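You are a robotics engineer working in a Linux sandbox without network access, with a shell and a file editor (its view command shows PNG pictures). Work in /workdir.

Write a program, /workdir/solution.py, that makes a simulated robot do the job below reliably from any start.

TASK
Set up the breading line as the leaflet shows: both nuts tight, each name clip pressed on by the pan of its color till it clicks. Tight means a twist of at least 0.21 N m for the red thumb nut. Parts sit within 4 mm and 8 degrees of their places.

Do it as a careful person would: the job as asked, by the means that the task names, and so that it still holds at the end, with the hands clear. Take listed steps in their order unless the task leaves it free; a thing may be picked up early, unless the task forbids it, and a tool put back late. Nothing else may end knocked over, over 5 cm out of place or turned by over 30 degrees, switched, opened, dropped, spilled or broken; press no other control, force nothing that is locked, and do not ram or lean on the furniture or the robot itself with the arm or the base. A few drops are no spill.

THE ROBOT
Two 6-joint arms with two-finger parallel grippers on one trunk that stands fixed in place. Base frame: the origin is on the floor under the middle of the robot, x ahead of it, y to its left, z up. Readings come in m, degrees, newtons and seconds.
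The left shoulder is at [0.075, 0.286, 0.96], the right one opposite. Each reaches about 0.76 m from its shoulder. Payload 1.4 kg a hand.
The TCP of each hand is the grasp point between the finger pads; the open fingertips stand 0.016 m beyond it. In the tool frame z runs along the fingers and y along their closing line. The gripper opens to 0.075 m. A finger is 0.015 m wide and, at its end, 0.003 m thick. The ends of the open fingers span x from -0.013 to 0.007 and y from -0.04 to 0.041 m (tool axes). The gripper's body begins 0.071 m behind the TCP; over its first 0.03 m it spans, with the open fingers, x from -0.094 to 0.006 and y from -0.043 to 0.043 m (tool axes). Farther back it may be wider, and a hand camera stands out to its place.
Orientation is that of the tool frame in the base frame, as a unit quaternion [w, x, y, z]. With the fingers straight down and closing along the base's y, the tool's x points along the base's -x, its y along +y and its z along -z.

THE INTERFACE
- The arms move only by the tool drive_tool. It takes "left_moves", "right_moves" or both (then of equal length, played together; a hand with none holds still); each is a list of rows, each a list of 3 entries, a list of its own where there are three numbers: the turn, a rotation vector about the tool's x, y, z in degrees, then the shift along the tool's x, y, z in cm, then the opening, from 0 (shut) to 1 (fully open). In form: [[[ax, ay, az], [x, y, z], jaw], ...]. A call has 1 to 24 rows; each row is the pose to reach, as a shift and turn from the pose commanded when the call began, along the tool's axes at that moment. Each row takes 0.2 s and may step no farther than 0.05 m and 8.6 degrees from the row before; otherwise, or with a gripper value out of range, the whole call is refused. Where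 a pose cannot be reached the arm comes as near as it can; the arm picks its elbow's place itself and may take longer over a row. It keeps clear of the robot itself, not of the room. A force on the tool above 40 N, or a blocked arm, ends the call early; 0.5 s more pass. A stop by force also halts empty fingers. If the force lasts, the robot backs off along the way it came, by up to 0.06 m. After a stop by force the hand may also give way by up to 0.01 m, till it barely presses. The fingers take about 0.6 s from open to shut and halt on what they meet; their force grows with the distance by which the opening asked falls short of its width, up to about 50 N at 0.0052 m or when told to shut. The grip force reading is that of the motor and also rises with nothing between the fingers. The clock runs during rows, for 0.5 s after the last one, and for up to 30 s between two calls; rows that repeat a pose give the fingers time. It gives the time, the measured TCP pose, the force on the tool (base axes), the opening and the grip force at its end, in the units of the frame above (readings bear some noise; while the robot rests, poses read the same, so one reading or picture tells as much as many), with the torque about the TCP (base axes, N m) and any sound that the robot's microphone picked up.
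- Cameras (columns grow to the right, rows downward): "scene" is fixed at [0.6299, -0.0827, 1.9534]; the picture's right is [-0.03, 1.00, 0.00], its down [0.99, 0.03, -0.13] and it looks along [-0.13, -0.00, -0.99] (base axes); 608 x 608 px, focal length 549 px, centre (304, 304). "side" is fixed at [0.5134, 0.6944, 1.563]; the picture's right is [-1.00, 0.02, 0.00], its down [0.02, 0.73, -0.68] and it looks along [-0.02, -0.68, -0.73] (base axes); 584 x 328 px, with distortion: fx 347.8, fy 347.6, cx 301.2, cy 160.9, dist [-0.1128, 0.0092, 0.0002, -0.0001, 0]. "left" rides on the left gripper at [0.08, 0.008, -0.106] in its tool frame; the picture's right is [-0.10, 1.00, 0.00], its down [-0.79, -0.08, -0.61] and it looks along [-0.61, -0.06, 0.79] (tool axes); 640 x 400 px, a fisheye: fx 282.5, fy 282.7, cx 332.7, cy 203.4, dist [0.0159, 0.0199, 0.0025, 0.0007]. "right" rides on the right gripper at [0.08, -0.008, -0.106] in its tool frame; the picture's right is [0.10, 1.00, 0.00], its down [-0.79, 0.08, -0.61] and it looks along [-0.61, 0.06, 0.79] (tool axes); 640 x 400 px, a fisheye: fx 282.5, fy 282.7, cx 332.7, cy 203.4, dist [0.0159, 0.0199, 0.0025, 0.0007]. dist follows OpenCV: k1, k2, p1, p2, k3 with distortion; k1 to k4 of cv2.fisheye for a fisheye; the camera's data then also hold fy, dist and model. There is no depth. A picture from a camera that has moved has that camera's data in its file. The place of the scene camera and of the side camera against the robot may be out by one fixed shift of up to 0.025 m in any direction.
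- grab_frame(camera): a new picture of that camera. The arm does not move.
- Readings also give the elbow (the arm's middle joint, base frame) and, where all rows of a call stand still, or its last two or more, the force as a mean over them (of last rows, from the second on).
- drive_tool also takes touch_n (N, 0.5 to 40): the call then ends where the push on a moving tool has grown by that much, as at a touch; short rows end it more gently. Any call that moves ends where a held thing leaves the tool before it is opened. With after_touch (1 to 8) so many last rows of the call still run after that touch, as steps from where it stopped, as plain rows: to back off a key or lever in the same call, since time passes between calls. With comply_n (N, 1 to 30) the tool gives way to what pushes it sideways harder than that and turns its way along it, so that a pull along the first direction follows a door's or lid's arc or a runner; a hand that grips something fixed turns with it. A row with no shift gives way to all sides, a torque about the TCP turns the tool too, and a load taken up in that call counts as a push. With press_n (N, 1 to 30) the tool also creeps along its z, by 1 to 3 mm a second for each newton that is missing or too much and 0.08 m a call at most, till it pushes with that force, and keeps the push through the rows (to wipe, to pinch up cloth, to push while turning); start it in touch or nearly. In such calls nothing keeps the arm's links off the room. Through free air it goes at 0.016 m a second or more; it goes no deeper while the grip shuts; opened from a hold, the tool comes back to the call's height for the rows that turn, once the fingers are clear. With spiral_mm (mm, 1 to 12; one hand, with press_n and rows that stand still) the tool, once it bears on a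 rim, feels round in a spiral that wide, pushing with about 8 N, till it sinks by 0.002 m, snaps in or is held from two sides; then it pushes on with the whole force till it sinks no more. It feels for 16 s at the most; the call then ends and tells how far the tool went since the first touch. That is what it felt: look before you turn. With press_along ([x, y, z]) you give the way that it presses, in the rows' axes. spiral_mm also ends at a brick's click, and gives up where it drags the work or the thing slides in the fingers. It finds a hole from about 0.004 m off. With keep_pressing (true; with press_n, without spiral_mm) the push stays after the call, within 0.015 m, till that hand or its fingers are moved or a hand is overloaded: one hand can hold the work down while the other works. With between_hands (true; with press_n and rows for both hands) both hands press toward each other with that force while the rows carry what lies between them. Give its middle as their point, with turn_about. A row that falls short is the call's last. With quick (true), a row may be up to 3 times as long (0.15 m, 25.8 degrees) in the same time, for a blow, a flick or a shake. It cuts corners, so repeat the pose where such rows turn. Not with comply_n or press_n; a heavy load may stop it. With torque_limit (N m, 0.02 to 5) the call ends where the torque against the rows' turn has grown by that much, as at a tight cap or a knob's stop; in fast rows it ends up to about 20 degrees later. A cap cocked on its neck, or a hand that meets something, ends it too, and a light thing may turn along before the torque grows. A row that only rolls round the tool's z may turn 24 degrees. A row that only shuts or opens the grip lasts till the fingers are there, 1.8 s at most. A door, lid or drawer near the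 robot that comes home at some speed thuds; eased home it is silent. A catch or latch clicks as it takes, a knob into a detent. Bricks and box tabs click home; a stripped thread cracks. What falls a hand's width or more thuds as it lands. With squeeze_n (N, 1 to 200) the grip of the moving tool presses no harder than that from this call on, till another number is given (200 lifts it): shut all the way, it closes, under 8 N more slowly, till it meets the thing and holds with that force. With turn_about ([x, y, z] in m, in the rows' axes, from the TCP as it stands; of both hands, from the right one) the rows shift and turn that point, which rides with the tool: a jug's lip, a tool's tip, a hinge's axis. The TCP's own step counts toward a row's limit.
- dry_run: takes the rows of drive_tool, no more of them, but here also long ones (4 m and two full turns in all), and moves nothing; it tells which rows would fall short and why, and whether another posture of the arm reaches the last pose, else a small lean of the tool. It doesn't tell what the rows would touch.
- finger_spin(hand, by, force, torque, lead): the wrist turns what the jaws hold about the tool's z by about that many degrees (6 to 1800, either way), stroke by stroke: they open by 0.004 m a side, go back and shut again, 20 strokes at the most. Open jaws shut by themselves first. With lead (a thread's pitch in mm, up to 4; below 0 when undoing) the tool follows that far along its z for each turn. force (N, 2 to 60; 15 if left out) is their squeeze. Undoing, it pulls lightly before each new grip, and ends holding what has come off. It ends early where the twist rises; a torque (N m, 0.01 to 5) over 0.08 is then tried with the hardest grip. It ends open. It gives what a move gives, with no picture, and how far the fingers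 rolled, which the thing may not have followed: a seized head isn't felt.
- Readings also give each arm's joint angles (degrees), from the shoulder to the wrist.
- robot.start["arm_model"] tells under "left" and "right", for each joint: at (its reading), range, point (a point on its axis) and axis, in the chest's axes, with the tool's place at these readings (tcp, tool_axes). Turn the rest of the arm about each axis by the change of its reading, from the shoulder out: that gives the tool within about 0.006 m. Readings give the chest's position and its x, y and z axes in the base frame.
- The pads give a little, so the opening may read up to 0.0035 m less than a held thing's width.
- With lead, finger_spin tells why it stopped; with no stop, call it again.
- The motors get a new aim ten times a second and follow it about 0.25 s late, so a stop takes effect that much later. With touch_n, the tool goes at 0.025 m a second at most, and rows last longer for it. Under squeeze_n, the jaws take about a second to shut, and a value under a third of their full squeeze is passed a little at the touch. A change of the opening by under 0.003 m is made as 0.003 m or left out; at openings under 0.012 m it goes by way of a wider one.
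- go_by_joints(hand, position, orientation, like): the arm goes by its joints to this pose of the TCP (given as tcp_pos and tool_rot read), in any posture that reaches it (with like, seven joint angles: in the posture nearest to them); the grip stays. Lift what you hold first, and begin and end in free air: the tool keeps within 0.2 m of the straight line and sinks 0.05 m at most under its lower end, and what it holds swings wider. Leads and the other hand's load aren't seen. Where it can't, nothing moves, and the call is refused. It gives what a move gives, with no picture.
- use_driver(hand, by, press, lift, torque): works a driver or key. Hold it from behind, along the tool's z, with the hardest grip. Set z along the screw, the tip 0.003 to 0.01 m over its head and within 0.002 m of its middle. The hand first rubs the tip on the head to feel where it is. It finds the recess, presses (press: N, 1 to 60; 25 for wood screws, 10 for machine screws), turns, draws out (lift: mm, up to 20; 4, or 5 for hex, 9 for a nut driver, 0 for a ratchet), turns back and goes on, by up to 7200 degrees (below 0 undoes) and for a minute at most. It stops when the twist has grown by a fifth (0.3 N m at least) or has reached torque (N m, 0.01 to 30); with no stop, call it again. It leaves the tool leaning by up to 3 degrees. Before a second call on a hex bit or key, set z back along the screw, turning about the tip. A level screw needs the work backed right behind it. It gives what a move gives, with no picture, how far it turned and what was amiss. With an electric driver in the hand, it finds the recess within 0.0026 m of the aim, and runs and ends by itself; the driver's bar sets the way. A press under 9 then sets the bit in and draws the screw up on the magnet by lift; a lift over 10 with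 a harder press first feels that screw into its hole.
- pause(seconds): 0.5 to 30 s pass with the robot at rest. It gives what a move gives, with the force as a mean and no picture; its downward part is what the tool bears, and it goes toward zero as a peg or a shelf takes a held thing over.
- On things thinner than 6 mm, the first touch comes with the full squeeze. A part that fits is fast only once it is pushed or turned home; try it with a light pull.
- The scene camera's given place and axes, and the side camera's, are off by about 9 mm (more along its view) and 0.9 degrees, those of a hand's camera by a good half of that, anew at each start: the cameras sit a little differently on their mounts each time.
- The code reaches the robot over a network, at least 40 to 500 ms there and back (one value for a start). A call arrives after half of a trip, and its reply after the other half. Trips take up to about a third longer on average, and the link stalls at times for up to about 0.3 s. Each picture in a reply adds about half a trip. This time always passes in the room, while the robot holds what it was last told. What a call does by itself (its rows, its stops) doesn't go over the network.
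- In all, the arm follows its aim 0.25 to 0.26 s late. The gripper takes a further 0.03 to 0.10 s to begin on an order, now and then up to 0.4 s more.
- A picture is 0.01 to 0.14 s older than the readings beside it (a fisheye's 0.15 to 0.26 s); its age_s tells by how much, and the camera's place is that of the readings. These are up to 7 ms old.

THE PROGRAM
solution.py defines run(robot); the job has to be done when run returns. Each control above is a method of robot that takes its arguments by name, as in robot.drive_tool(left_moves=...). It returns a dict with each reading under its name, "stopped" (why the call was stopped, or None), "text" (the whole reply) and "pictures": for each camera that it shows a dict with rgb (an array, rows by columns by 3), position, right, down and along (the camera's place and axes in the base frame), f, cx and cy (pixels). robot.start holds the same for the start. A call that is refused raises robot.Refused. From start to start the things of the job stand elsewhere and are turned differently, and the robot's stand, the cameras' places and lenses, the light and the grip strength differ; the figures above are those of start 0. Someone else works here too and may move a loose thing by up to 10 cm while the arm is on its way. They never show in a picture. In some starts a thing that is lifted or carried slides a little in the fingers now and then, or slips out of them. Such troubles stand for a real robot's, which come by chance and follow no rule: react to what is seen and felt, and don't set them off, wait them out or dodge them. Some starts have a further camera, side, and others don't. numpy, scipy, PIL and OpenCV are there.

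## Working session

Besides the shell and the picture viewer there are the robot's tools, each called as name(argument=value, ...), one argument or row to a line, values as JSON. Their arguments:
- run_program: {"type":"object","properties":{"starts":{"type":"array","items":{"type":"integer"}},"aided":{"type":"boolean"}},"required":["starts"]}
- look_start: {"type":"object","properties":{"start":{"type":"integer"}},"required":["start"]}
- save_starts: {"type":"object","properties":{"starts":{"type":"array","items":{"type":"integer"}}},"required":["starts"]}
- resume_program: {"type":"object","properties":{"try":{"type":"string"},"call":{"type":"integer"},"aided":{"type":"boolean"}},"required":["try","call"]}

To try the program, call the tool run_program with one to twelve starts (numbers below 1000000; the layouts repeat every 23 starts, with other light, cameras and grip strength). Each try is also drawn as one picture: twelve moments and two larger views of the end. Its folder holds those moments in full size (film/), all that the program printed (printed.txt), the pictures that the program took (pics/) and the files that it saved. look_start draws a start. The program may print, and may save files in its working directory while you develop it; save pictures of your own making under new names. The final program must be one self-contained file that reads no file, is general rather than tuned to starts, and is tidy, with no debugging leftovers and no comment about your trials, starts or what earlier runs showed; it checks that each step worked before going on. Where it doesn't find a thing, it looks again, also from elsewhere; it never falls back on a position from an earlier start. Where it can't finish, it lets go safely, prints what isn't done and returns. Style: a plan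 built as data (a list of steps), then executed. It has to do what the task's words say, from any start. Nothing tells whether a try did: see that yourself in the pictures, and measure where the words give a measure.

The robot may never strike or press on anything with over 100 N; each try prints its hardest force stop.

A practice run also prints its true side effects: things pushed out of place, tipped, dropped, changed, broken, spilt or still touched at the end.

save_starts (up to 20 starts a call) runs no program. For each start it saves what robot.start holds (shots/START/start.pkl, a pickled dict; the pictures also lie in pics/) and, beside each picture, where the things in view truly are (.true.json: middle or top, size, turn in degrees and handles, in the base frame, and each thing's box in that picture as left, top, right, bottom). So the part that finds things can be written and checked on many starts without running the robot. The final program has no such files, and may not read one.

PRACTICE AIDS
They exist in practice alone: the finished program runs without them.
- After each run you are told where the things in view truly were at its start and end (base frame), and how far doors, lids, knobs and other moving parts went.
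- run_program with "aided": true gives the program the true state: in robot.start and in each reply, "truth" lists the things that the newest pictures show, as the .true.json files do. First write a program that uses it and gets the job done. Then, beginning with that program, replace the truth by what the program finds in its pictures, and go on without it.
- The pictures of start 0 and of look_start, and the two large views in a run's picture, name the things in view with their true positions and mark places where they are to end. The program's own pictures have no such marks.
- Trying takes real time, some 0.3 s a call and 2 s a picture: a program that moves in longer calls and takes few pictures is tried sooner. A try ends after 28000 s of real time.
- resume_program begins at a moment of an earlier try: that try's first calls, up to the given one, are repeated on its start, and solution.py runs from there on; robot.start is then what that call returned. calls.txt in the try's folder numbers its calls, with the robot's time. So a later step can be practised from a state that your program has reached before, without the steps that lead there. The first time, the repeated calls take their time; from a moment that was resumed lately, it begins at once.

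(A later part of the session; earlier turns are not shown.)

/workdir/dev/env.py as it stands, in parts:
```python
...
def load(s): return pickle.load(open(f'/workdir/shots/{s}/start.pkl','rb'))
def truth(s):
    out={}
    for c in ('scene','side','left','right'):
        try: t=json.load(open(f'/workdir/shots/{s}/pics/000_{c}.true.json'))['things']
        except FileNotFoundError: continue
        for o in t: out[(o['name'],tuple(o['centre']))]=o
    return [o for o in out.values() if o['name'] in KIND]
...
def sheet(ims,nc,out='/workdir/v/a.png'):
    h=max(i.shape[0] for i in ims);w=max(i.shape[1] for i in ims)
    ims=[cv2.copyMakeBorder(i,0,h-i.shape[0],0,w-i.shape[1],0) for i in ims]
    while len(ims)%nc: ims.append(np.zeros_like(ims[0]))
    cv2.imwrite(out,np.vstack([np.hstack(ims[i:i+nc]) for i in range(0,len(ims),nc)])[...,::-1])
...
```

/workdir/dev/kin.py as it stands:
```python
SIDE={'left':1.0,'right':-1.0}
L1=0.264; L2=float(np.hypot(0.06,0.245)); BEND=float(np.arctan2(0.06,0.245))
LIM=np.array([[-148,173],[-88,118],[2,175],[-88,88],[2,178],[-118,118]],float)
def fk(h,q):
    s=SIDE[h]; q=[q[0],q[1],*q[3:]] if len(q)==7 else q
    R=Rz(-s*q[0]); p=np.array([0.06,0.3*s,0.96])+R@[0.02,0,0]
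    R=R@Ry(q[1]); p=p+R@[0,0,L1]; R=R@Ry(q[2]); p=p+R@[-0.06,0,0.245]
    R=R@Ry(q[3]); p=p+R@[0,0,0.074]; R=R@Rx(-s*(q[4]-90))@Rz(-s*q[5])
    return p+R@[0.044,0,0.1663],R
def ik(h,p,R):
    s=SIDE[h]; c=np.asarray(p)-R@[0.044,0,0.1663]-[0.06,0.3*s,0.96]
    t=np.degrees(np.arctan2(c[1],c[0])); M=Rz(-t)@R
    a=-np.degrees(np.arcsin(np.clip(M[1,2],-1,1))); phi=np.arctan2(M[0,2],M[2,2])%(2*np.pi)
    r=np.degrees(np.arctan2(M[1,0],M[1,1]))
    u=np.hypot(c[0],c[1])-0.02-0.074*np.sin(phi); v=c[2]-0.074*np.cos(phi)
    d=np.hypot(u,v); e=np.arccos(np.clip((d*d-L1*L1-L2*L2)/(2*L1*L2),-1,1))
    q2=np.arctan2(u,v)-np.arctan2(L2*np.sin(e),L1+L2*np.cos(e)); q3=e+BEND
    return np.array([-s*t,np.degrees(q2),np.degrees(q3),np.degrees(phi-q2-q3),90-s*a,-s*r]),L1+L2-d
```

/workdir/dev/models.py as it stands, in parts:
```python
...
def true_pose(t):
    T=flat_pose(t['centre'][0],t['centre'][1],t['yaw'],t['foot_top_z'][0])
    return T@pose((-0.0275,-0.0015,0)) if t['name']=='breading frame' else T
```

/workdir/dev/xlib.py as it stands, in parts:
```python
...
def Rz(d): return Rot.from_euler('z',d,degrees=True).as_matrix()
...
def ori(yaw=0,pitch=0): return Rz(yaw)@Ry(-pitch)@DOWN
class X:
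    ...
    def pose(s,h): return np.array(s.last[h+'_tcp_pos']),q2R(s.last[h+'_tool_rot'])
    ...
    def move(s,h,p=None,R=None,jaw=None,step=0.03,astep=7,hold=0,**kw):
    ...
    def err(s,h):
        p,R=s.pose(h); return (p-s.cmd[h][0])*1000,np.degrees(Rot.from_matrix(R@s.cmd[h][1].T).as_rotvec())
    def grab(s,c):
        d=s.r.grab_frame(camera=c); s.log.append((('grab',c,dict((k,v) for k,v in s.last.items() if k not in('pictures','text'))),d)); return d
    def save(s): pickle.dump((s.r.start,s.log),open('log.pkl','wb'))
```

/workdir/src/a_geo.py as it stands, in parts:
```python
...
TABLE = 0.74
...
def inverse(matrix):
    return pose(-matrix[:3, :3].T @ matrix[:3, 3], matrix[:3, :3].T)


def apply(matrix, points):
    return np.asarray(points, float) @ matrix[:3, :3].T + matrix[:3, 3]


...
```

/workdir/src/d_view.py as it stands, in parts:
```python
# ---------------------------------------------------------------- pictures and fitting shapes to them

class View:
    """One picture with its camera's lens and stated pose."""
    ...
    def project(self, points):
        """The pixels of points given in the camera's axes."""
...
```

View /workdir/v/a.png

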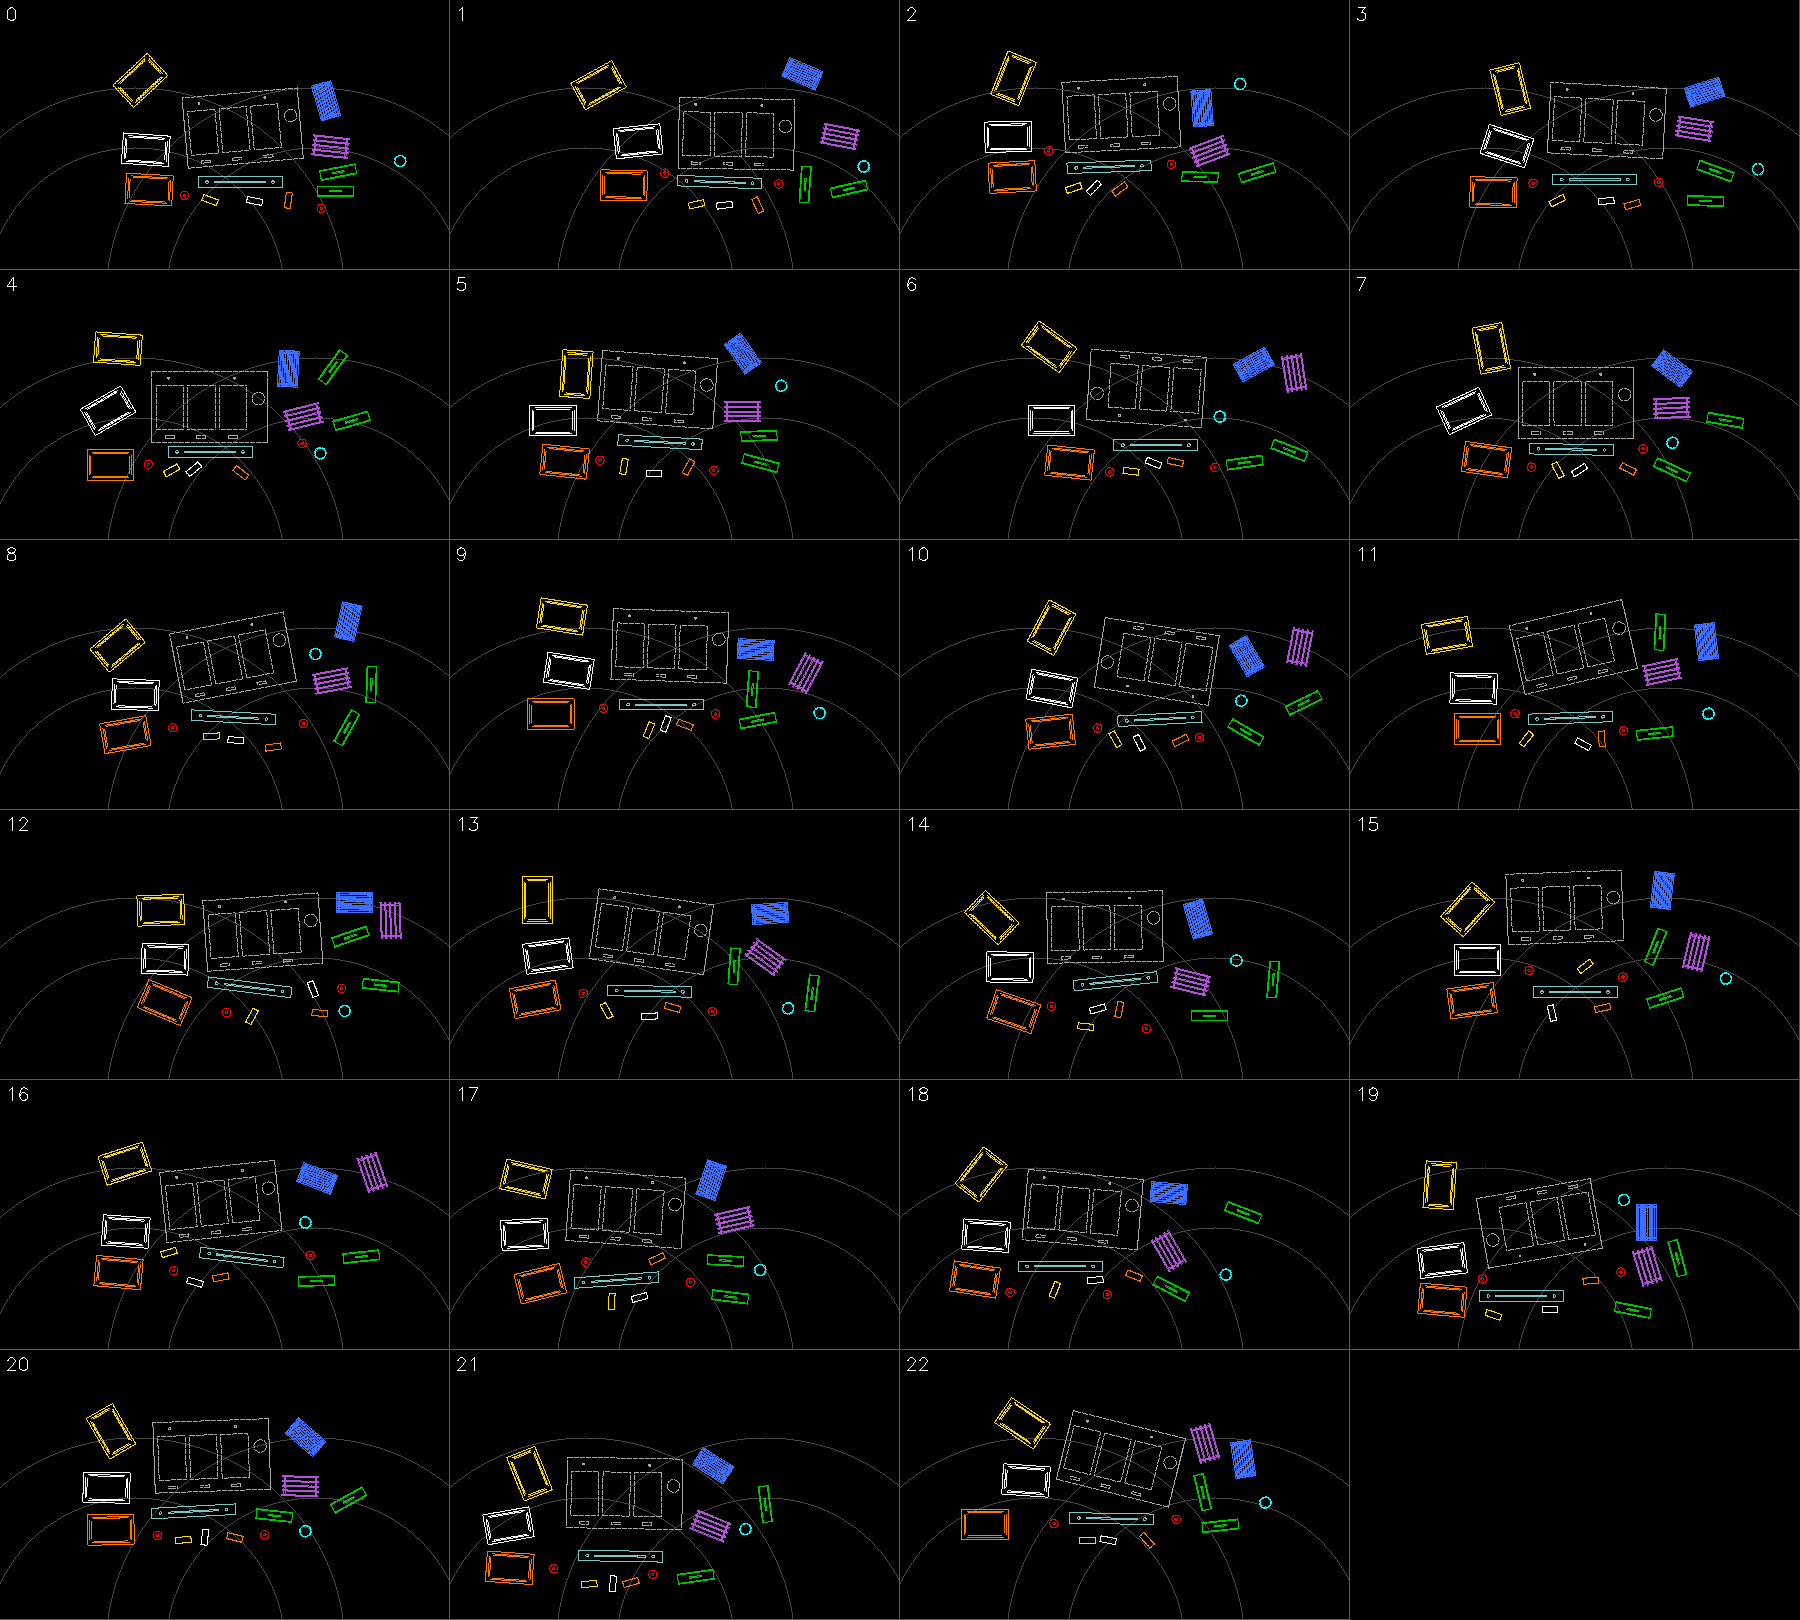

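```bash
cd /workdir; python - <<'E'
exec(open('dev/env.py').read())
for o in truth(21): print(o['name'],o['centre'],o['yaw'])
F=true_pose([o for o in truth(21) if o['name']=='breading frame'][0]); print(F, apply(F,[[-.105,-.05,.04],[.105,-.05,.04]]))
E
cat > dev/e2.py <<'E'
def run(robot):
    x=X(robot)
    t=[o for o in robot.start['truth']['things'] if o['name']=='breading frame'][0] if isinstance(robot.start['truth'],dict) else [o for o in robot.start['truth'] if o['name']=='breading frame'][0]
    R=Rz(t['yaw']); c=np.array([*t['centre'][:2],0.74])+R@[-0.0275,-0.002,0]
    h='left'
    x.move('right',[0.3,-0.4,1.0],ori(0,0))
    p=c+R@[0,-0.035,0.045]
    x.move(h,p+[0,0,0.1],ori(0,5),jaw=0.,hold=4); x.grab(h)
    x.move(h,p,hold=4,step=0.01); x.grab(h); print(x.err(h),x.last['left_ft_force'])
    for k in range(1,15):
        d=x.move(h,p-[0.01*k,0,0],hold=2,step=0.005); print(k,x.err(h),d['left_ft_force'],d['left_torque'],d['stopped'],np.delete(d['left_joint angles'],2)-ik(h,*x.cmd[h])[0])
        if k%4==0: x.grab(h)
    x.grab('scene')
    x.move(h,p-[0.11,0,0],hold=2); x.move(h,p-[0.11,0,-0.15],hold=2); x.grab('scene')
    x.save()
E
cat dev/xlib.py dev/kin.py dev/e2.py > solution.py
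```

```text
breading frame [0.571, 0.168, 0.778] -91.0
white breading pan [0.464, 0.555, 0.765] 10.0
yellow breading pan [0.638, 0.485, 0.765] -68.0
orange breading pan [0.324, 0.551, 0.765] -4.0
sifting grid [0.664, -0.127, 0.761] 148.0
draining grid [0.463, -0.118, 0.761] 158.0
drip bridge [0.536, -0.301, 0.755] -83.0
drip bridge [0.294, -0.069, 0.755] -172.0
fork cup [0.453, -0.235, 0.782] 120.0
splash guard [0.363, 0.183, 0.777] -91.0
starch name clip [0.271, 0.207, 0.747] 174.0
egg name clip [0.27, 0.286, 0.747] 91.0
crumbs name clip [0.275, 0.147, 0.747] 106.0
red thumb nut [0.321, 0.404, 0.748] -36.0
red thumb nut [0.302, 0.074, 0.748] 37.0
[[-0.02  1.    0.    0.57]
 [-1.   -0.02  0.    0.2 ]
 [ 0.    0.    1.    0.74]
 [ 0.    0.    0.    1.  ]] [[0.52 0.3  0.78]
 [0.52 0.09 0.78]]
```

run_program(
  starts=[21],
  aided=true,
)

```text
start 21: the program ran to its end; ended at 40 s after 26 calls; force stops 0; side effects: none; picture: runs/008_start21/film.png
truly, at the start (base frame, m): breading frame middle [0.571, 0.168, 0.778], turned -91.0 degrees; white breading pan middle [0.464, 0.555, 0.765], turned 10.0 degrees; yellow breading pan middle [0.638, 0.485, 0.765], turned -68.0 degrees; orange breading pan middle [0.324, 0.551, 0.765], turned -4.0 degrees; sifting grid middle [0.664, -0.127, 0.761], turned 148.0 degrees; draining grid middle [0.463, -0.118, 0.761], turned 158.0 degrees; drip bridge middle [0.536, -0.301, 0.755], turned -83.0 degrees; drip bridge middle [0.294, -0.069, 0.755], turned -172.0 degrees; fork cup middle [0.453, -0.235, 0.782], turned 120.0 degrees; splash guard middle [0.363, 0.183, 0.777], turned -91.0 degrees; starch name clip middle [0.271, 0.207, 0.747], turned 174.0 degrees; egg name clip middle [0.27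, 0.286, 0.747], turned 91.0 degrees; crumbs name clip middle [0.275, 0.147, 0.747], turned 106.0 degrees; red thumb nut middle [0.321, 0.404, 0.748], turned -36.0 degrees; red thumb nut middle [0.302, 0.074, 0.748], turned 37.0 degrees
truly, at the end (base frame, m): breading frame middle [0.551, 0.168, 0.778], turned -89.0 degrees; white breading pan middle [0.464, 0.555, 0.765], turned 10.0 degrees; yellow breading pan middle [0.638, 0.485, 0.765], turned -68.0 degrees; orange breading pan middle [0.324, 0.551, 0.765], turned -4.0 degrees; sifting grid middle [0.664, -0.127, 0.761], turned 148.0 degrees; draining grid middle [0.463, -0.118, 0.761], turned 158.0 degrees; drip bridge middle [0.536, -0.301, 0.755], turned -83.0 degrees; drip bridge middle [0.294, -0.069, 0.755], turned -172.0 degrees; fork cup middle [0.453, -0.235, 0.782], turned 120.0 degrees; splash guard middle [0.363, 0.183, 0.777], turned -91.0 degrees; starch name clip middle [0.271, 0.207, 0.747], turned 174.0 degrees; egg name clip middle [0.27, 0.286, 0.747], turned 91.0 degrees; crumbs name clip middle [0.275, 0.147, 0.747], turned 106.0 degrees; red thumb nut middle [0.321, 0.404, 0.748], turned -36.0 degrees; red thumb nut middle [0.302, 0.074, 0.748], turned 37.0 degrees; breading line leaflet middle [0.854, 0.284, 0.873], turned -89.0 degrees
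84, 3.4   ]), array([-0.5525,  0.0707, -0.483 ])) [3.9, 0.1, 0.0]
1 (array([ -4.4856,   5.1584, -14.    ]), array([-0.0995,  2.1358, -0.3484])) [9.5, -1.1, -2.1] [-0.01, 0.03, -0.08] None [-0.677   2.2562 -0.9187  0.756  -0.6278 -0.9331]
2 (array([ -4.5856,   4.9584, -14.1   ]), array([-0.1045,  2.1358, -0.2339])) [8.9, -1.7, -1.6] [-0.03, 0.05, -0.08] None [-0.6153  2.1087 -0.6414  0.5218 -0.6481 -0.8706]
3 (array([  2.5144,   5.0584, -13.    ]), array([-0.3385,  0.6433, -0.1295])) [9.4, -0.2, -1.9] [0.0, 0.1, 0.0] None [-0.7633  2.0731 -0.7638 -0.8247 -0.4692 -0.8176]
4 (array([ 12.1144,   5.0584, -12.2   ]), array([-0.3486, -1.6521,  0.0995])) [9.9, -0.5, -2.6] [-0.03, 0.11, -0.02] None [-0.9213  1.9292 -0.9488 -2.7007 -0.0912 -0.8749]
5 (array([ 21.9144,   4.9584, -10.8   ]), array([-0.3535, -3.7183,  0.214 ])) [11.2, 0.6, -3.3] [-0.04, 0.16, -0.06] None [-0.9903  2.0267 -1.3967 -4.3553  0.2859 -0.7428]
6 (array([31.9144,  4.5584, -8.1   ]), array([-0.5979, -6.0219,  0.5479])) [12.1, 0.0, -3.7] [-0.05, 0.16, -0.05] None [-1.1707  1.7988 -1.5751 -6.1546  0.6621 -0.7223]
7 (array([41.5144,  4.4584, -5.2   ]), array([-0.6026, -7.9712,  0.6622])) [12.3, 0.3, -2.2] [-0.02, 0.13, -0.02] None [-1.2633  1.6693 -1.9315 -7.6745  1.0373 -0.814 ]
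8 (array([50.6144,  3.7584, -1.6   ]), array([-0.7281, -9.9465,  0.8874])) [13.3, 0.0, -1.8] [-0.07, 0.16, -0.04] None [-1.369   1.4559 -2.301  -8.9978  1.4114 -0.8186]
9 (array([58.7144,  3.2584,  2.    ]), array([ -0.9627, -11.9079,   0.9922])) [14.7, 0.2, -3.4] [-0.04, 0.14, -0.01] None [ -1.4887   1.0722  -2.3105 -10.5113   1.6843  -0.9372]
10 (array([68.2144,  3.0584,  3.    ]), array([ -1.0784, -13.8862,   0.9882])) [15.6, 1.5, -3.8] [-0.04, 0.12, -0.09] None [ -1.7232   1.229   -2.4809 -12.5049   1.9561  -1.0706]
11 (array([73.2144,  2.0584,  5.4   ]), array([ -1.1979, -15.0349,   1.0976])) [16.0, 0.8, -3.6] [-0.07, 0.1, -0.07] None [ -1.6736   1.035   -2.6289 -13.2707   2.3265  -1.1198]
12 (array([77.5144,  0.7584,  8.9   ]), array([ -1.4337, -15.9774,   1.2035])) [16.4, 0.7, -4.5] [-0.05, 0.08, -0.06] None [ -1.641    0.7977  -2.968  -13.7024   2.3956  -1.086 ]
13 (array([81.4144, -0.8416, 11.7   ]), array([ -1.6685, -16.7865,   1.3083])) [16.1, 1.2, -3.0] [-0.05, 0.0, -0.06] None [ -1.7267   0.523   -3.1094 -14.0953   2.4631  -0.9705]
14 (array([85.6144, -2.0416, 14.1   ]), array([ -1.8998, -17.7299,   1.2993])) [16.2, 0.3, -2.0] [-0.09, -0.03, -0.07] None [ -1.7321   0.2164  -3.0623 -14.8453   2.6291  -1.0745]
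```

```bash
cd /workdir; cat > dev/e2.py <<'E'
def run(robot):
    x=X(robot)
    t=[o for o in robot.start['truth']['things'] if o['name']=='breading frame'][0] if isinstance(robot.start['truth'],dict) else [o for o in robot.start['truth'] if o['name']=='breading frame'][0]
    R=Rz(t['yaw']); c=np.array([*t['centre'][:2],0.74])+R@[-0.0275,-0.002,0]
    h='left'
    x.move('right',[0.3,-0.4,1.0],ori(0,0))
    p=c+R@[0.0525,-0.055,0.06]; O=ori(0,10)
    x.move(h,p+[0,0,0.1],O,jaw=1.,hold=4); x.grab(h)
    x.move(h,p,hold=4,step=0.01); x.grab(h); print(x.err(h),x.last['left_ft_force'])
    x.move(h,jaw=0.,hold=6); x.grab(h);print(x.err(h),x.last['left_opening'],x.last['left_grasp_force'])
    off=np.zeros(6)
    for k in range(1,15):
        q=ik(h,p-[0.01*k,0,0],O)[0]
        d=x.move(h,*fk(h,q+off),hold=2,step=0.005)
        qm=np.delete(d['left_joint angles'],2)
        print(k,(x.pose(h)[0]-p).round(3),d['left_ft_force'],d['stopped'],(qm-q-off).round(1))
        off+=0.7*(q-qm)
        if k%4==0: x.grab(h)
    x.grab('scene')
    x.move(h,*fk(h,qm),hold=2); x.move(h,jaw=.6,hold=5); x.move(h,x.cmd[h][0]+[0,0,0.15],hold=2); x.grab('scene')
    x.save()
E
cat dev/xlib.py dev/kin.py dev/e2.py > solution.py
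```

```text
(no output)
```

run_program(
  starts=[21],
  aided=true,
)

```text
start 21: the program ran to its end; ended at 52 s after 29 calls; force stops 0; side effects: none; picture: runs/009_start21/film.png
truly, at the start (base frame, m): breading frame middle [0.571, 0.168, 0.778], turned -91.0 degrees; white breading pan middle [0.464, 0.555, 0.765], turned 10.0 degrees; yellow breading pan middle [0.638, 0.485, 0.765], turned -68.0 degrees; orange breading pan middle [0.324, 0.551, 0.765], turned -4.0 degrees; sifting grid middle [0.664, -0.127, 0.761], turned 148.0 degrees; draining grid middle [0.463, -0.118, 0.761], turned 158.0 degrees; drip bridge middle [0.536, -0.301, 0.755], turned -83.0 degrees; drip bridge middle [0.294, -0.069, 0.755], turned -172.0 degrees; fork cup middle [0.453, -0.235, 0.782], turned 120.0 degrees; splash guard middle [0.363, 0.183, 0.777], turned -91.0 degrees; starch name clip middle [0.271, 0.207, 0.747], turned 174.0 degrees; egg name clip middle [0.27, 0.286, 0.747], turned 91.0 degrees; crumbs name clip middle [0.275, 0.147, 0.747], turned 106.0 degrees; red thumb nut middle [0.321, 0.404, 0.748], turned -36.0 degrees; red thumb nut middle [0.302, 0.074, 0.748], turned 37.0 degrees
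truly, at the end (base frame, m): breading frame middle [0.454, 0.161, 0.778], turned -96.0 degrees; white breading pan middle [0.464, 0.555, 0.765], turned 10.0 degrees; yellow breading pan middle [0.638, 0.485, 0.765], turned -68.0 degrees; orange breading pan middle [0.324, 0.551, 0.765], turned -4.0 degrees; sifting grid middle [0.664, -0.127, 0.761], turned 148.0 degrees; draining grid middle [0.463, -0.118, 0.761], turned 158.0 degrees; drip bridge middle [0.536, -0.301, 0.755], turned -83.0 degrees; drip bridge middle [0.294, -0.069, 0.755], turned -172.0 degrees; fork cup middle [0.453, -0.235, 0.782], turned 120.0 degrees; splash guard middle [0.322, 0.186, 0.777], turned -96.0 degrees; starch name clip middle [0.271, 0.207, 0.747], turned 174.0 degrees; egg name clip middle [0.27, 0.286, 0.747], turned 91.0 degrees; crumbs name clip middle [0.275, 0.147, 0.747], turned 106.0 degrees; red thumb nut middle [0.321, 0.404, 0.748], turned -36.0 degrees; red thumb nut middle [0.28, 0.076, 0.748], turned 39.0 degrees
(array([ 4.5276,  1.1014, 14.5   ]), array([-0.7594, -1.136 , -0.5267])) [-0.1, 0.9, 1.2]
(array([ 3.9276, -2.0986, 12.3   ]), array([-1.1517, -1.2501,  0.0143])) 0.0144 56.0
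1 [ 0.003 -0.002  0.012] [7.0, -2.2, 5.2] None [-0.5 -0.2 -2.4  0.  -0.6  0.3]
2 [ 0.002 -0.002  0.011] [8.5, -1.2, 5.8] None [-1.  -0.9 -2.7 -3.  -0.3  0.4]
3 [-0.001 -0.002  0.011] [9.9, -0.6, 6.9] None [-1.5 -1.8 -2.4 -7.8  0.5  0.3]
4 [-0.003 -0.002  0.01 ] [12.4, 1.2, 4.7] None [ -1.9  -1.9  -3.6 -12.7   2.3   0. ]
5 [-0.006 -0.001  0.008] [17.3, 0.4, 4.1] None [ -2.6  -1.6  -4.8 -18.3   4.1  -0.5]
6 [-0.02  -0.     0.007] [20.9, 1.1, 2.5] None [ -2.8  -1.8  -5.2 -23.6   6.7  -0. ]
7 [-0.053  0.002  0.004] [19.5, 1.4, 4.6] None [ -2.9  -2.2  -5.1 -24.3   8.2   1. ]
8 [-0.075  0.002  0.003] [19.4, 1.2, 5.1] None [ -2.9  -2.2  -5.5 -23.5   8.7   0.9]
9 [-0.086  0.003  0.003] [20.8, 1.9, 5.5] None [ -3.   -2.2  -6.1 -23.    9.3   0.6]
10 [-0.099  0.003  0.003] [21.1, 0.9, 5.5] None [ -3.   -2.7  -5.9 -22.7   9.9   0.3]
11 [-0.104  0.003  0.003] [22.0, 2.2, 6.4] None [ -3.4  -2.8  -6.2 -23.3  10.5  -0.4]
12 [-0.116  0.003  0.002] [21.6, 2.7, 4.2] None [ -3.5  -3.1  -6.1 -23.5  11.1  -1. ]
13 [-0.129  0.003  0.   ] [21.2, 4.5, 5.9] None [ -3.6  -3.1  -6.1 -23.4  11.3  -1.3]
14 [-0.14   0.002  0.   ] [22.5, 4.5, 7.5] None [ -3.5  -3.   -6.3 -22.8  11.7  -1.5]
```

```bash
cd /workdir; cat > t.py <<'E'
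exec(open('dev/env.py').read())
ims=[];sc=280
for s in range(23):
    st=load(s); v=View(st['pictures']['scene'])
    X,Y=np.meshgrid(np.arange(0.85,0.1,-1/sc),np.arange(0.85,-0.85,-1/sc),indexing='ij')
    px=v.project(apply(inverse(v.stated),np.dstack([X,Y,0*X+TABLE]))).astype('f4')
    im=cv2.remap(v.rgb,px[...,0],px[...,1],cv2.INTER_LINEAR)
    im=(255*(im/255.)**0.6).astype('u1')
    for x in(0.2,0.3,0.4):
        r=int((0.85-x)*sc); im[r,::8]=(255,255,0)
    cv2.putText(im,str(s),(5,20),0,.6,(255,0,0)); ims.append(im)
sheet(ims,4)
E
python t.py
```

```text
(no output)
```

View /workdir/v/a.png

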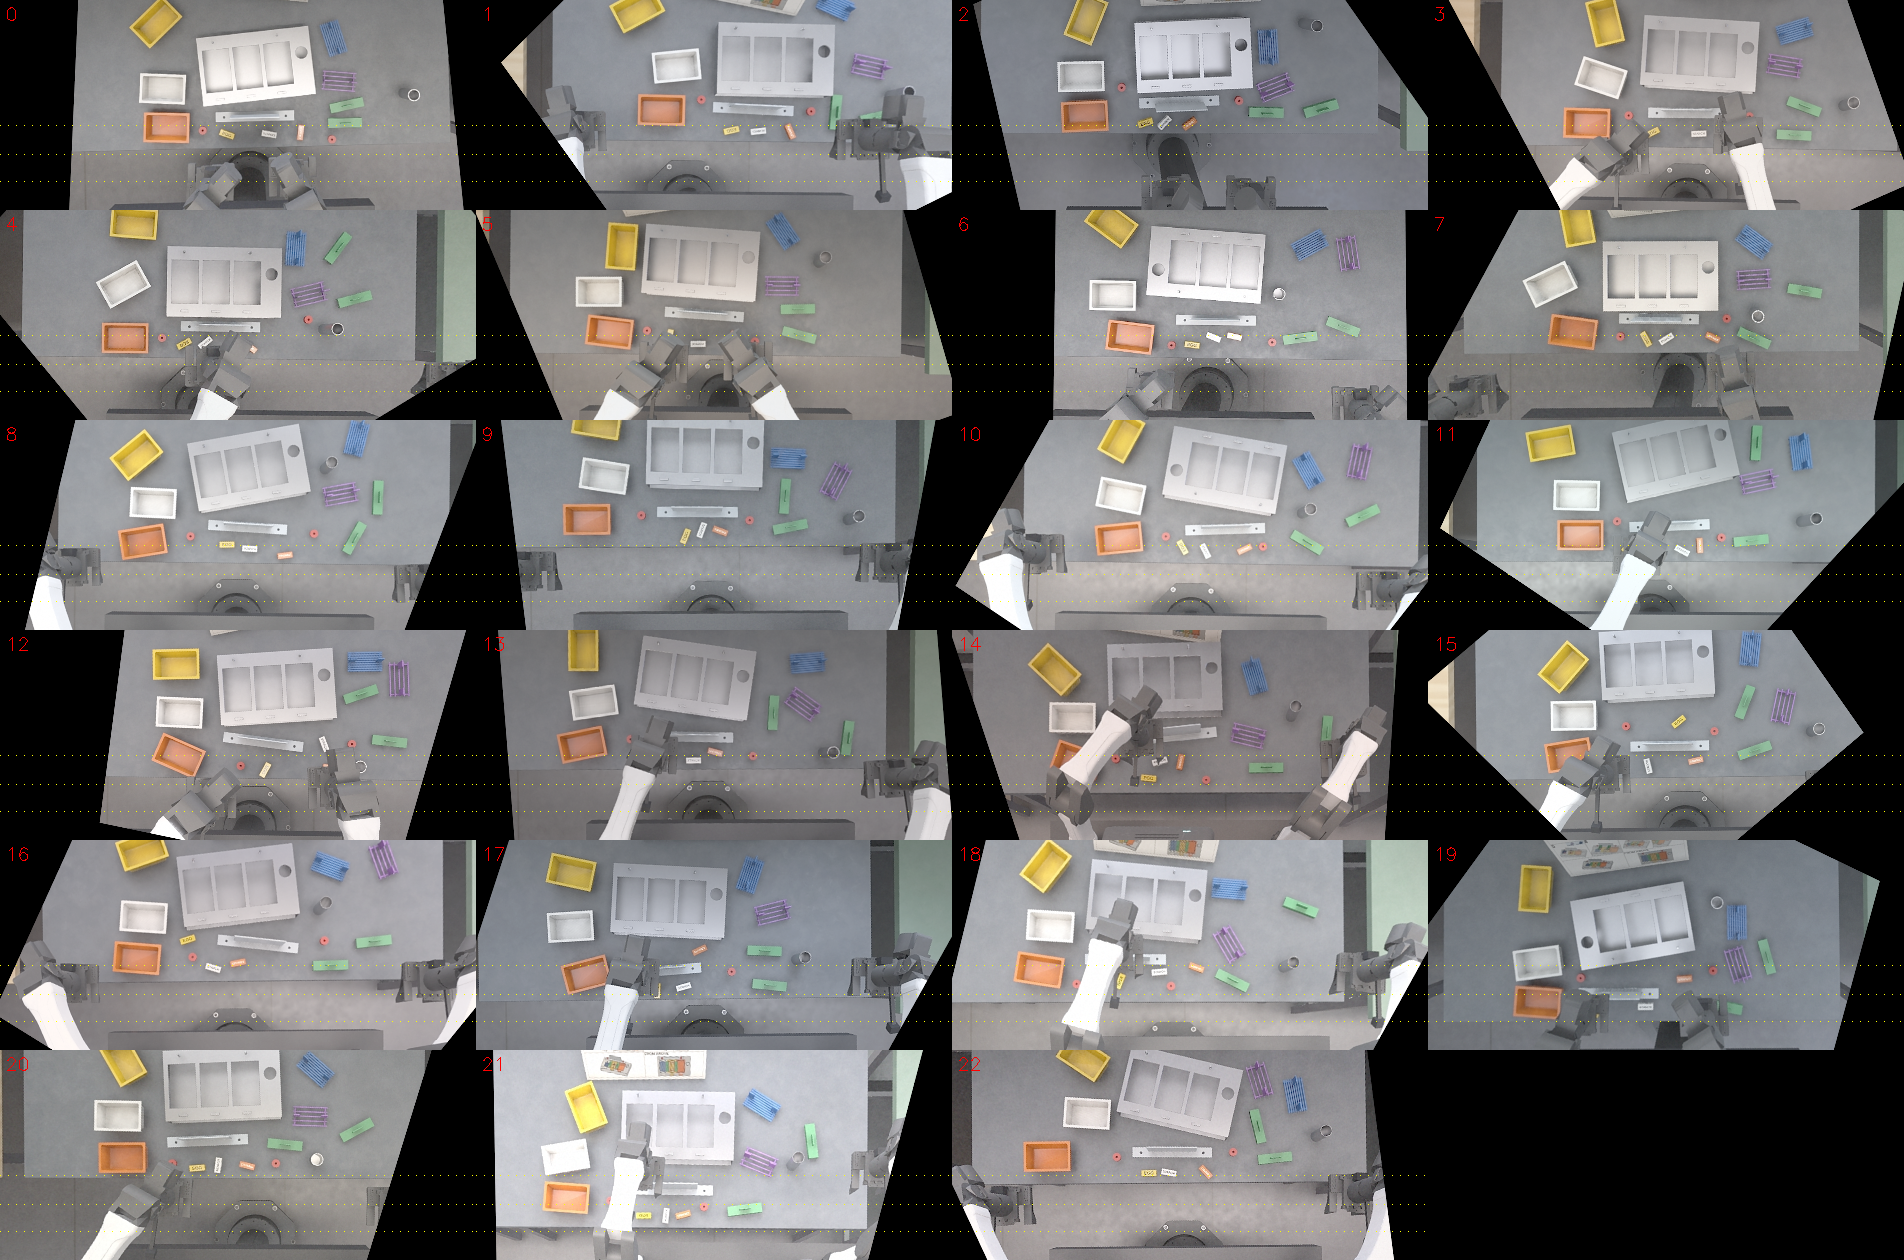

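```bash
cd /workdir; ls runs/007_start21/pics | head -50; ls runs/009_start21/film runs/009_start21/pics; cat mo.py
```

```text
000_left.json
000_left.png
000_right.json
000_right.png
000_scene.json
000_scene.png
000_side.json
000_side.png
005_left.json
005_left.png
007_left.json
007_left.png
010_left.json
010_left.png
014_left.json
014_left.png
016_left.json
016_left.png
019_left.json
019_left.png
021_left.json
021_left.png
024_left.json
024_left.png
229_right.json
229_right.png
231_right.json
231_right.png
233_right.json
233_right.png
236_right.json
236_right.png
239_right.json
239_right.png
241_right.json
241_right.png
243_right.json
243_right.png
245_right.json
245_right.png
runs/009_start21/film:
00_0s.png
01_9s.png
02_14s.png
03_21s.png
04_27s.png
05_33s.png
06_38s.png
07_44s.png
08_44s.png
09_51s.png
10_51s.png
11_52s.png

runs/009_start21/pics:
000_left.json
000_left.png
000_right.json
000_right.png
000_scene.json
000_scene.png
000_side.json
000_side.png
003_left.json
003_left.png
006_left.json
006_left.png
008_left.json
008_left.png
015_left.json
015_left.png
021_left.json
021_left.png
028_left.json
028_left.png
032_scene.json
032_scene.png
037_scene.json
037_scene.png
import sys,cv2,numpy as np,os
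# usage: mo.py out ncol scale rot files...
out,nc,sc,rot=sys.argv[1],int(sys.argv[2]),float(sys.argv[3]),int(sys.argv[4])
ims=[]
for f in sys.argv[5:]:
    im=cv2.imread(f)
    if rot: im=im[::-1,::-1].copy()
    im=cv2.resize(im,None,fx=sc,fy=sc,interpolation=cv2.INTER_CUBIC if sc>1 else cv2.INTER_AREA)
    cv2.putText(im,os.path.basename(f)[:-4],(5,18),0,0.55,(0,255,255),1); ims.append(im)
h=max(i.shape[0] for i in ims);w=max(i.shape[1] for i in ims)
ims=[cv2.copyMakeBorder(i,0,h-i.shape[0],0,w-i.shape[1],0) for i in ims]
while len(ims)%nc: ims.append(np.zeros_like(ims[0]))
cv2.imwrite(out,np.vstack([np.hstack(ims[i:i+nc]) for i in range(0,len(ims),nc)]))
```

View /workdir/runs/009_start21/film.png

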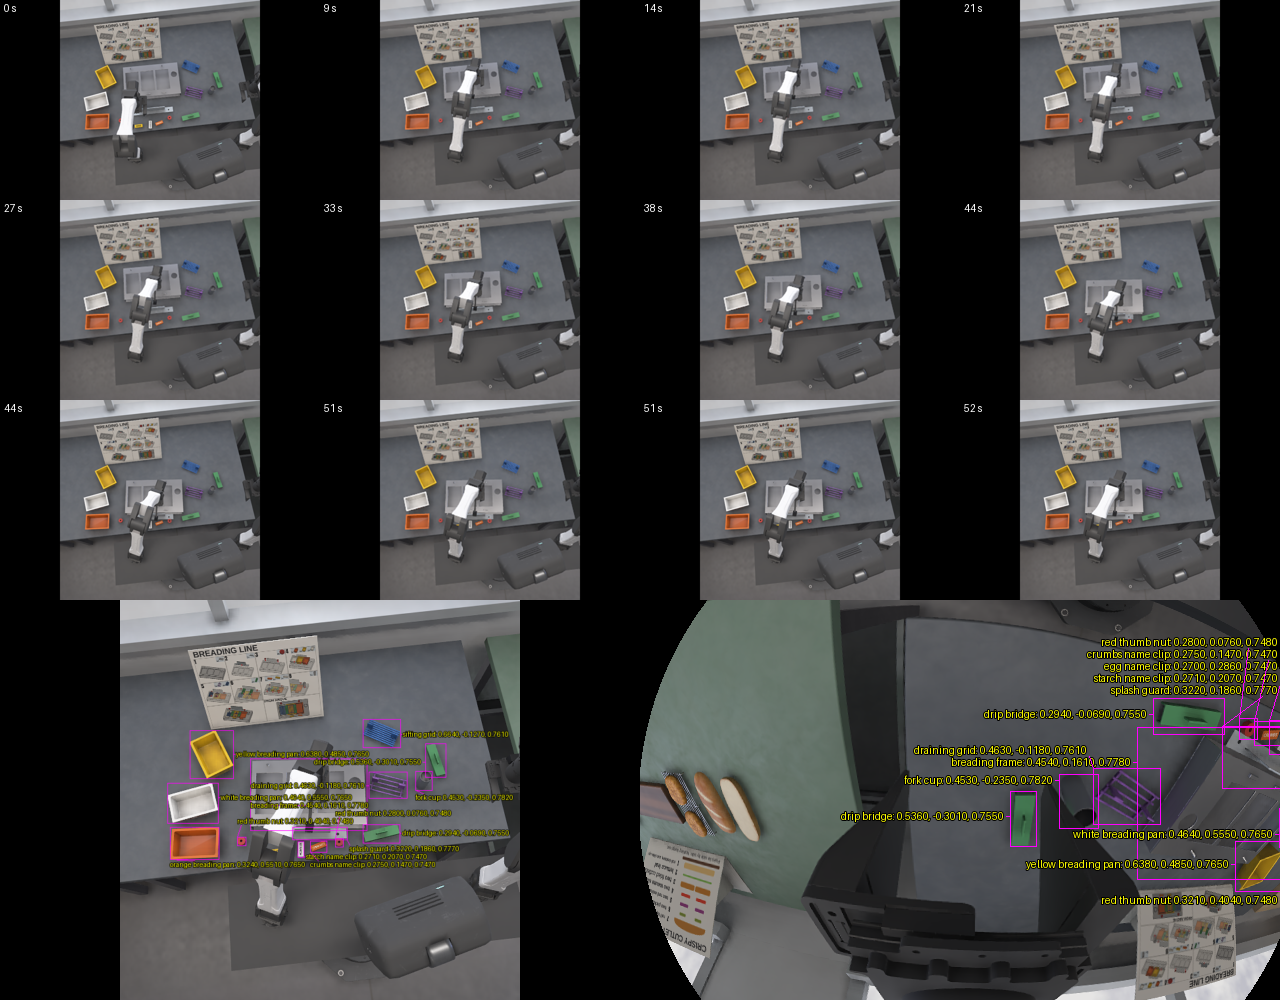

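```bash
cd /workdir; python - <<'E'
exec(open('dev/env.py').read())
ims=[]
for f in('005_left','007_left','010_left','229_right','231_right','233_right'):
    im=cv2.imread(f'runs/007_start21/pics/{f}.png')[...,::-1]
    ims.append((255*(im/255.)**0.5).astype('u1')[::-1,::-1])
sheet(ims,3)
E
```

```text
(no output)
```

View /workdir/v/a.png

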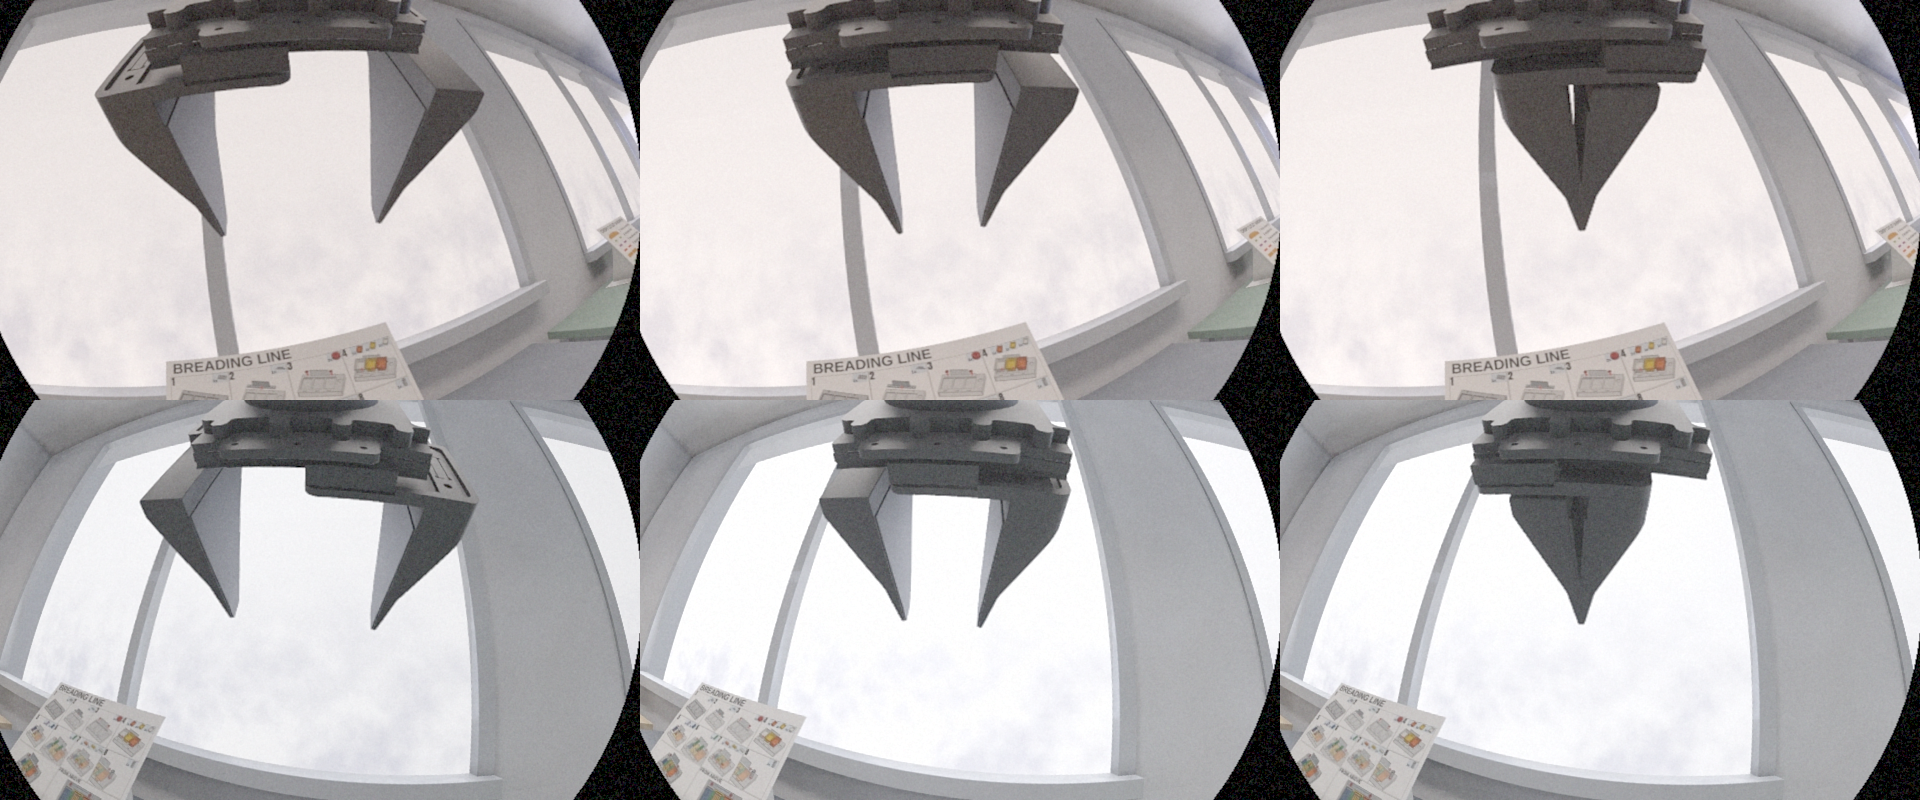

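```bash
cd /workdir; cat > dev/e2.py <<'E'
def run(robot):
    x=X(robot)
    x.move('right',[0.35,-0.3,1.0],ori(0,0))
    x.move('left',[0.40,0.25,0.95],ori(0,0))
    x.move('right',[0.40,-0.2,1.0],ori(45,60))
    x.move('right',[0.40,-0.08,1.0],ori(90,78),hold=4)
    for yaw in(-120,-90,-45,0,45,90):
        x.move('left',[0.40,0.06,0.87],ori(yaw,0),jaw=1.,hold=4); print(yaw,x.err('left'),x.err('right')); x.grab('right')
    x.move('left',[0.40,0.06,0.87],ori(90,0),jaw=0.,hold=6); x.grab('right')
    x.move('left',[0.40,0.06,0.87],ori(0,0),jaw=0.,hold=6); x.grab('right')
    x.move('left',[0.40,0.06,0.87],ori(-90,0),jaw=0.,hold=6); x.grab('right')
    x.save()
E
cat dev/xlib.py dev/kin.py dev/e2.py > solution.py
```

```text
(no output)
```

run_program(
  starts=[21],
)

```text
start 21: the program ran to its end; ended at 44 s after 22 calls; force stops 0; side effects: none; picture: runs/010_start21/film.png
truly, at the start (base frame, m): breading frame middle [0.571, 0.168, 0.778], turned -91.0 degrees; white breading pan middle [0.464, 0.555, 0.765], turned 10.0 degrees; yellow breading pan middle [0.638, 0.485, 0.765], turned -68.0 degrees; orange breading pan middle [0.324, 0.551, 0.765], turned -4.0 degrees; sifting grid middle [0.664, -0.127, 0.761], turned 148.0 degrees; draining grid middle [0.463, -0.118, 0.761], turned 158.0 degrees; drip bridge middle [0.536, -0.301, 0.755], turned -83.0 degrees; drip bridge middle [0.294, -0.069, 0.755], turned -172.0 degrees; fork cup middle [0.453, -0.235, 0.782], turned 120.0 degrees; splash guard middle [0.363, 0.183, 0.777], turned -91.0 degrees; starch name clip middle [0.271, 0.207, 0.747], turned 174.0 degrees; egg name clip middle [0.27, 0.286, 0.747], turned 91.0 degrees; crumbs name clip middle [0.275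, 0.147, 0.747], turned 106.0 degrees; red thumb nut middle [0.321, 0.404, 0.748], turned -36.0 degrees; red thumb nut middle [0.302, 0.074, 0.748], turned 37.0 degrees
truly, at the end (base frame, m): breading frame middle [0.571, 0.168, 0.778], turned -91.0 degrees; white breading pan middle [0.464, 0.555, 0.765], turned 10.0 degrees; yellow breading pan middle [0.638, 0.485, 0.765], turned -68.0 degrees; orange breading pan middle [0.324, 0.551, 0.765], turned -4.0 degrees; sifting grid middle [0.664, -0.127, 0.761], turned 148.0 degrees; draining grid middle [0.463, -0.118, 0.761], turned 158.0 degrees; drip bridge middle [0.536, -0.301, 0.755], turned -83.0 degrees; drip bridge middle [0.294, -0.069, 0.755], turned -172.0 degrees; fork cup middle [0.453, -0.235, 0.782], turned 120.0 degrees; splash guard middle [0.363, 0.183, 0.777], turned -91.0 degrees; starch name clip middle [0.271, 0.207, 0.747], turned 174.0 degrees; egg name clip middle [0.27, 0.286, 0.747], turned 91.0 degrees; crumbs name clip middle [0.275, 0.147, 0.747], turned 106.0 degrees; red thumb nut middle [0.321, 0.404, 0.748], turned -36.0 degrees; red thumb nut middle [0.302, 0.074, 0.748], turned 37.0 degrees
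-120 (array([-3.6,  4.2,  5. ]), array([-0.2291,  0.3969,  1.1809])) (array([ 1. , -3.5, -2.1]), array([-0.7436, -0.0298, -1.3792]))
-90 (array([-2.9, -2.9,  4.3]), array([-0.6483, -0.1621, -1.2966])) (array([ 1.1, -3.2, -1.8]), array([-0.8069, -0.0928, -1.4308]))
-45 (array([-2.9, -1.6,  4.8]), array([-0.8983, -0.3721, -1.1564])) (array([ 1.2, -2.9, -1.6]), array([-0.8069, -0.0928, -1.4308]))
0 (array([-2.3, -3.5, -0.1]), array([-0.3438,  0.3438, -1.375 ])) (array([ 1.3, -2.7, -1.4]), array([-0.8069, -0.1948, -1.3049]))
45 (array([-4.3, -2.3, -8.7]), array([ 0.3209,  1.6221, -1.4184])) (array([ 1.3, -2.5, -1.2]), array([-0.8069, -0.1948, -1.3049]))
90 (array([-2.2,  0.8, -7.7]), array([ 0.3243,  1.4593, -2.9998])) (array([ 1.3, -2.4, -1. ]), array([-0.7436, -0.2337, -1.1274]))
```

```bash
cd /workdir; python - <<'E'
exec(open('dev/env.py').read())
ims=[]
for f in sorted(glob.glob('runs/010_start21/pics/*right.png'))[1:]:
    im=cv2.imread(f)[...,::-1]
    ims.append((255*(im/255.)**0.5).astype('u1')[::-1,::-1])
sheet(ims,3)
E
```

```text
(no output)
```

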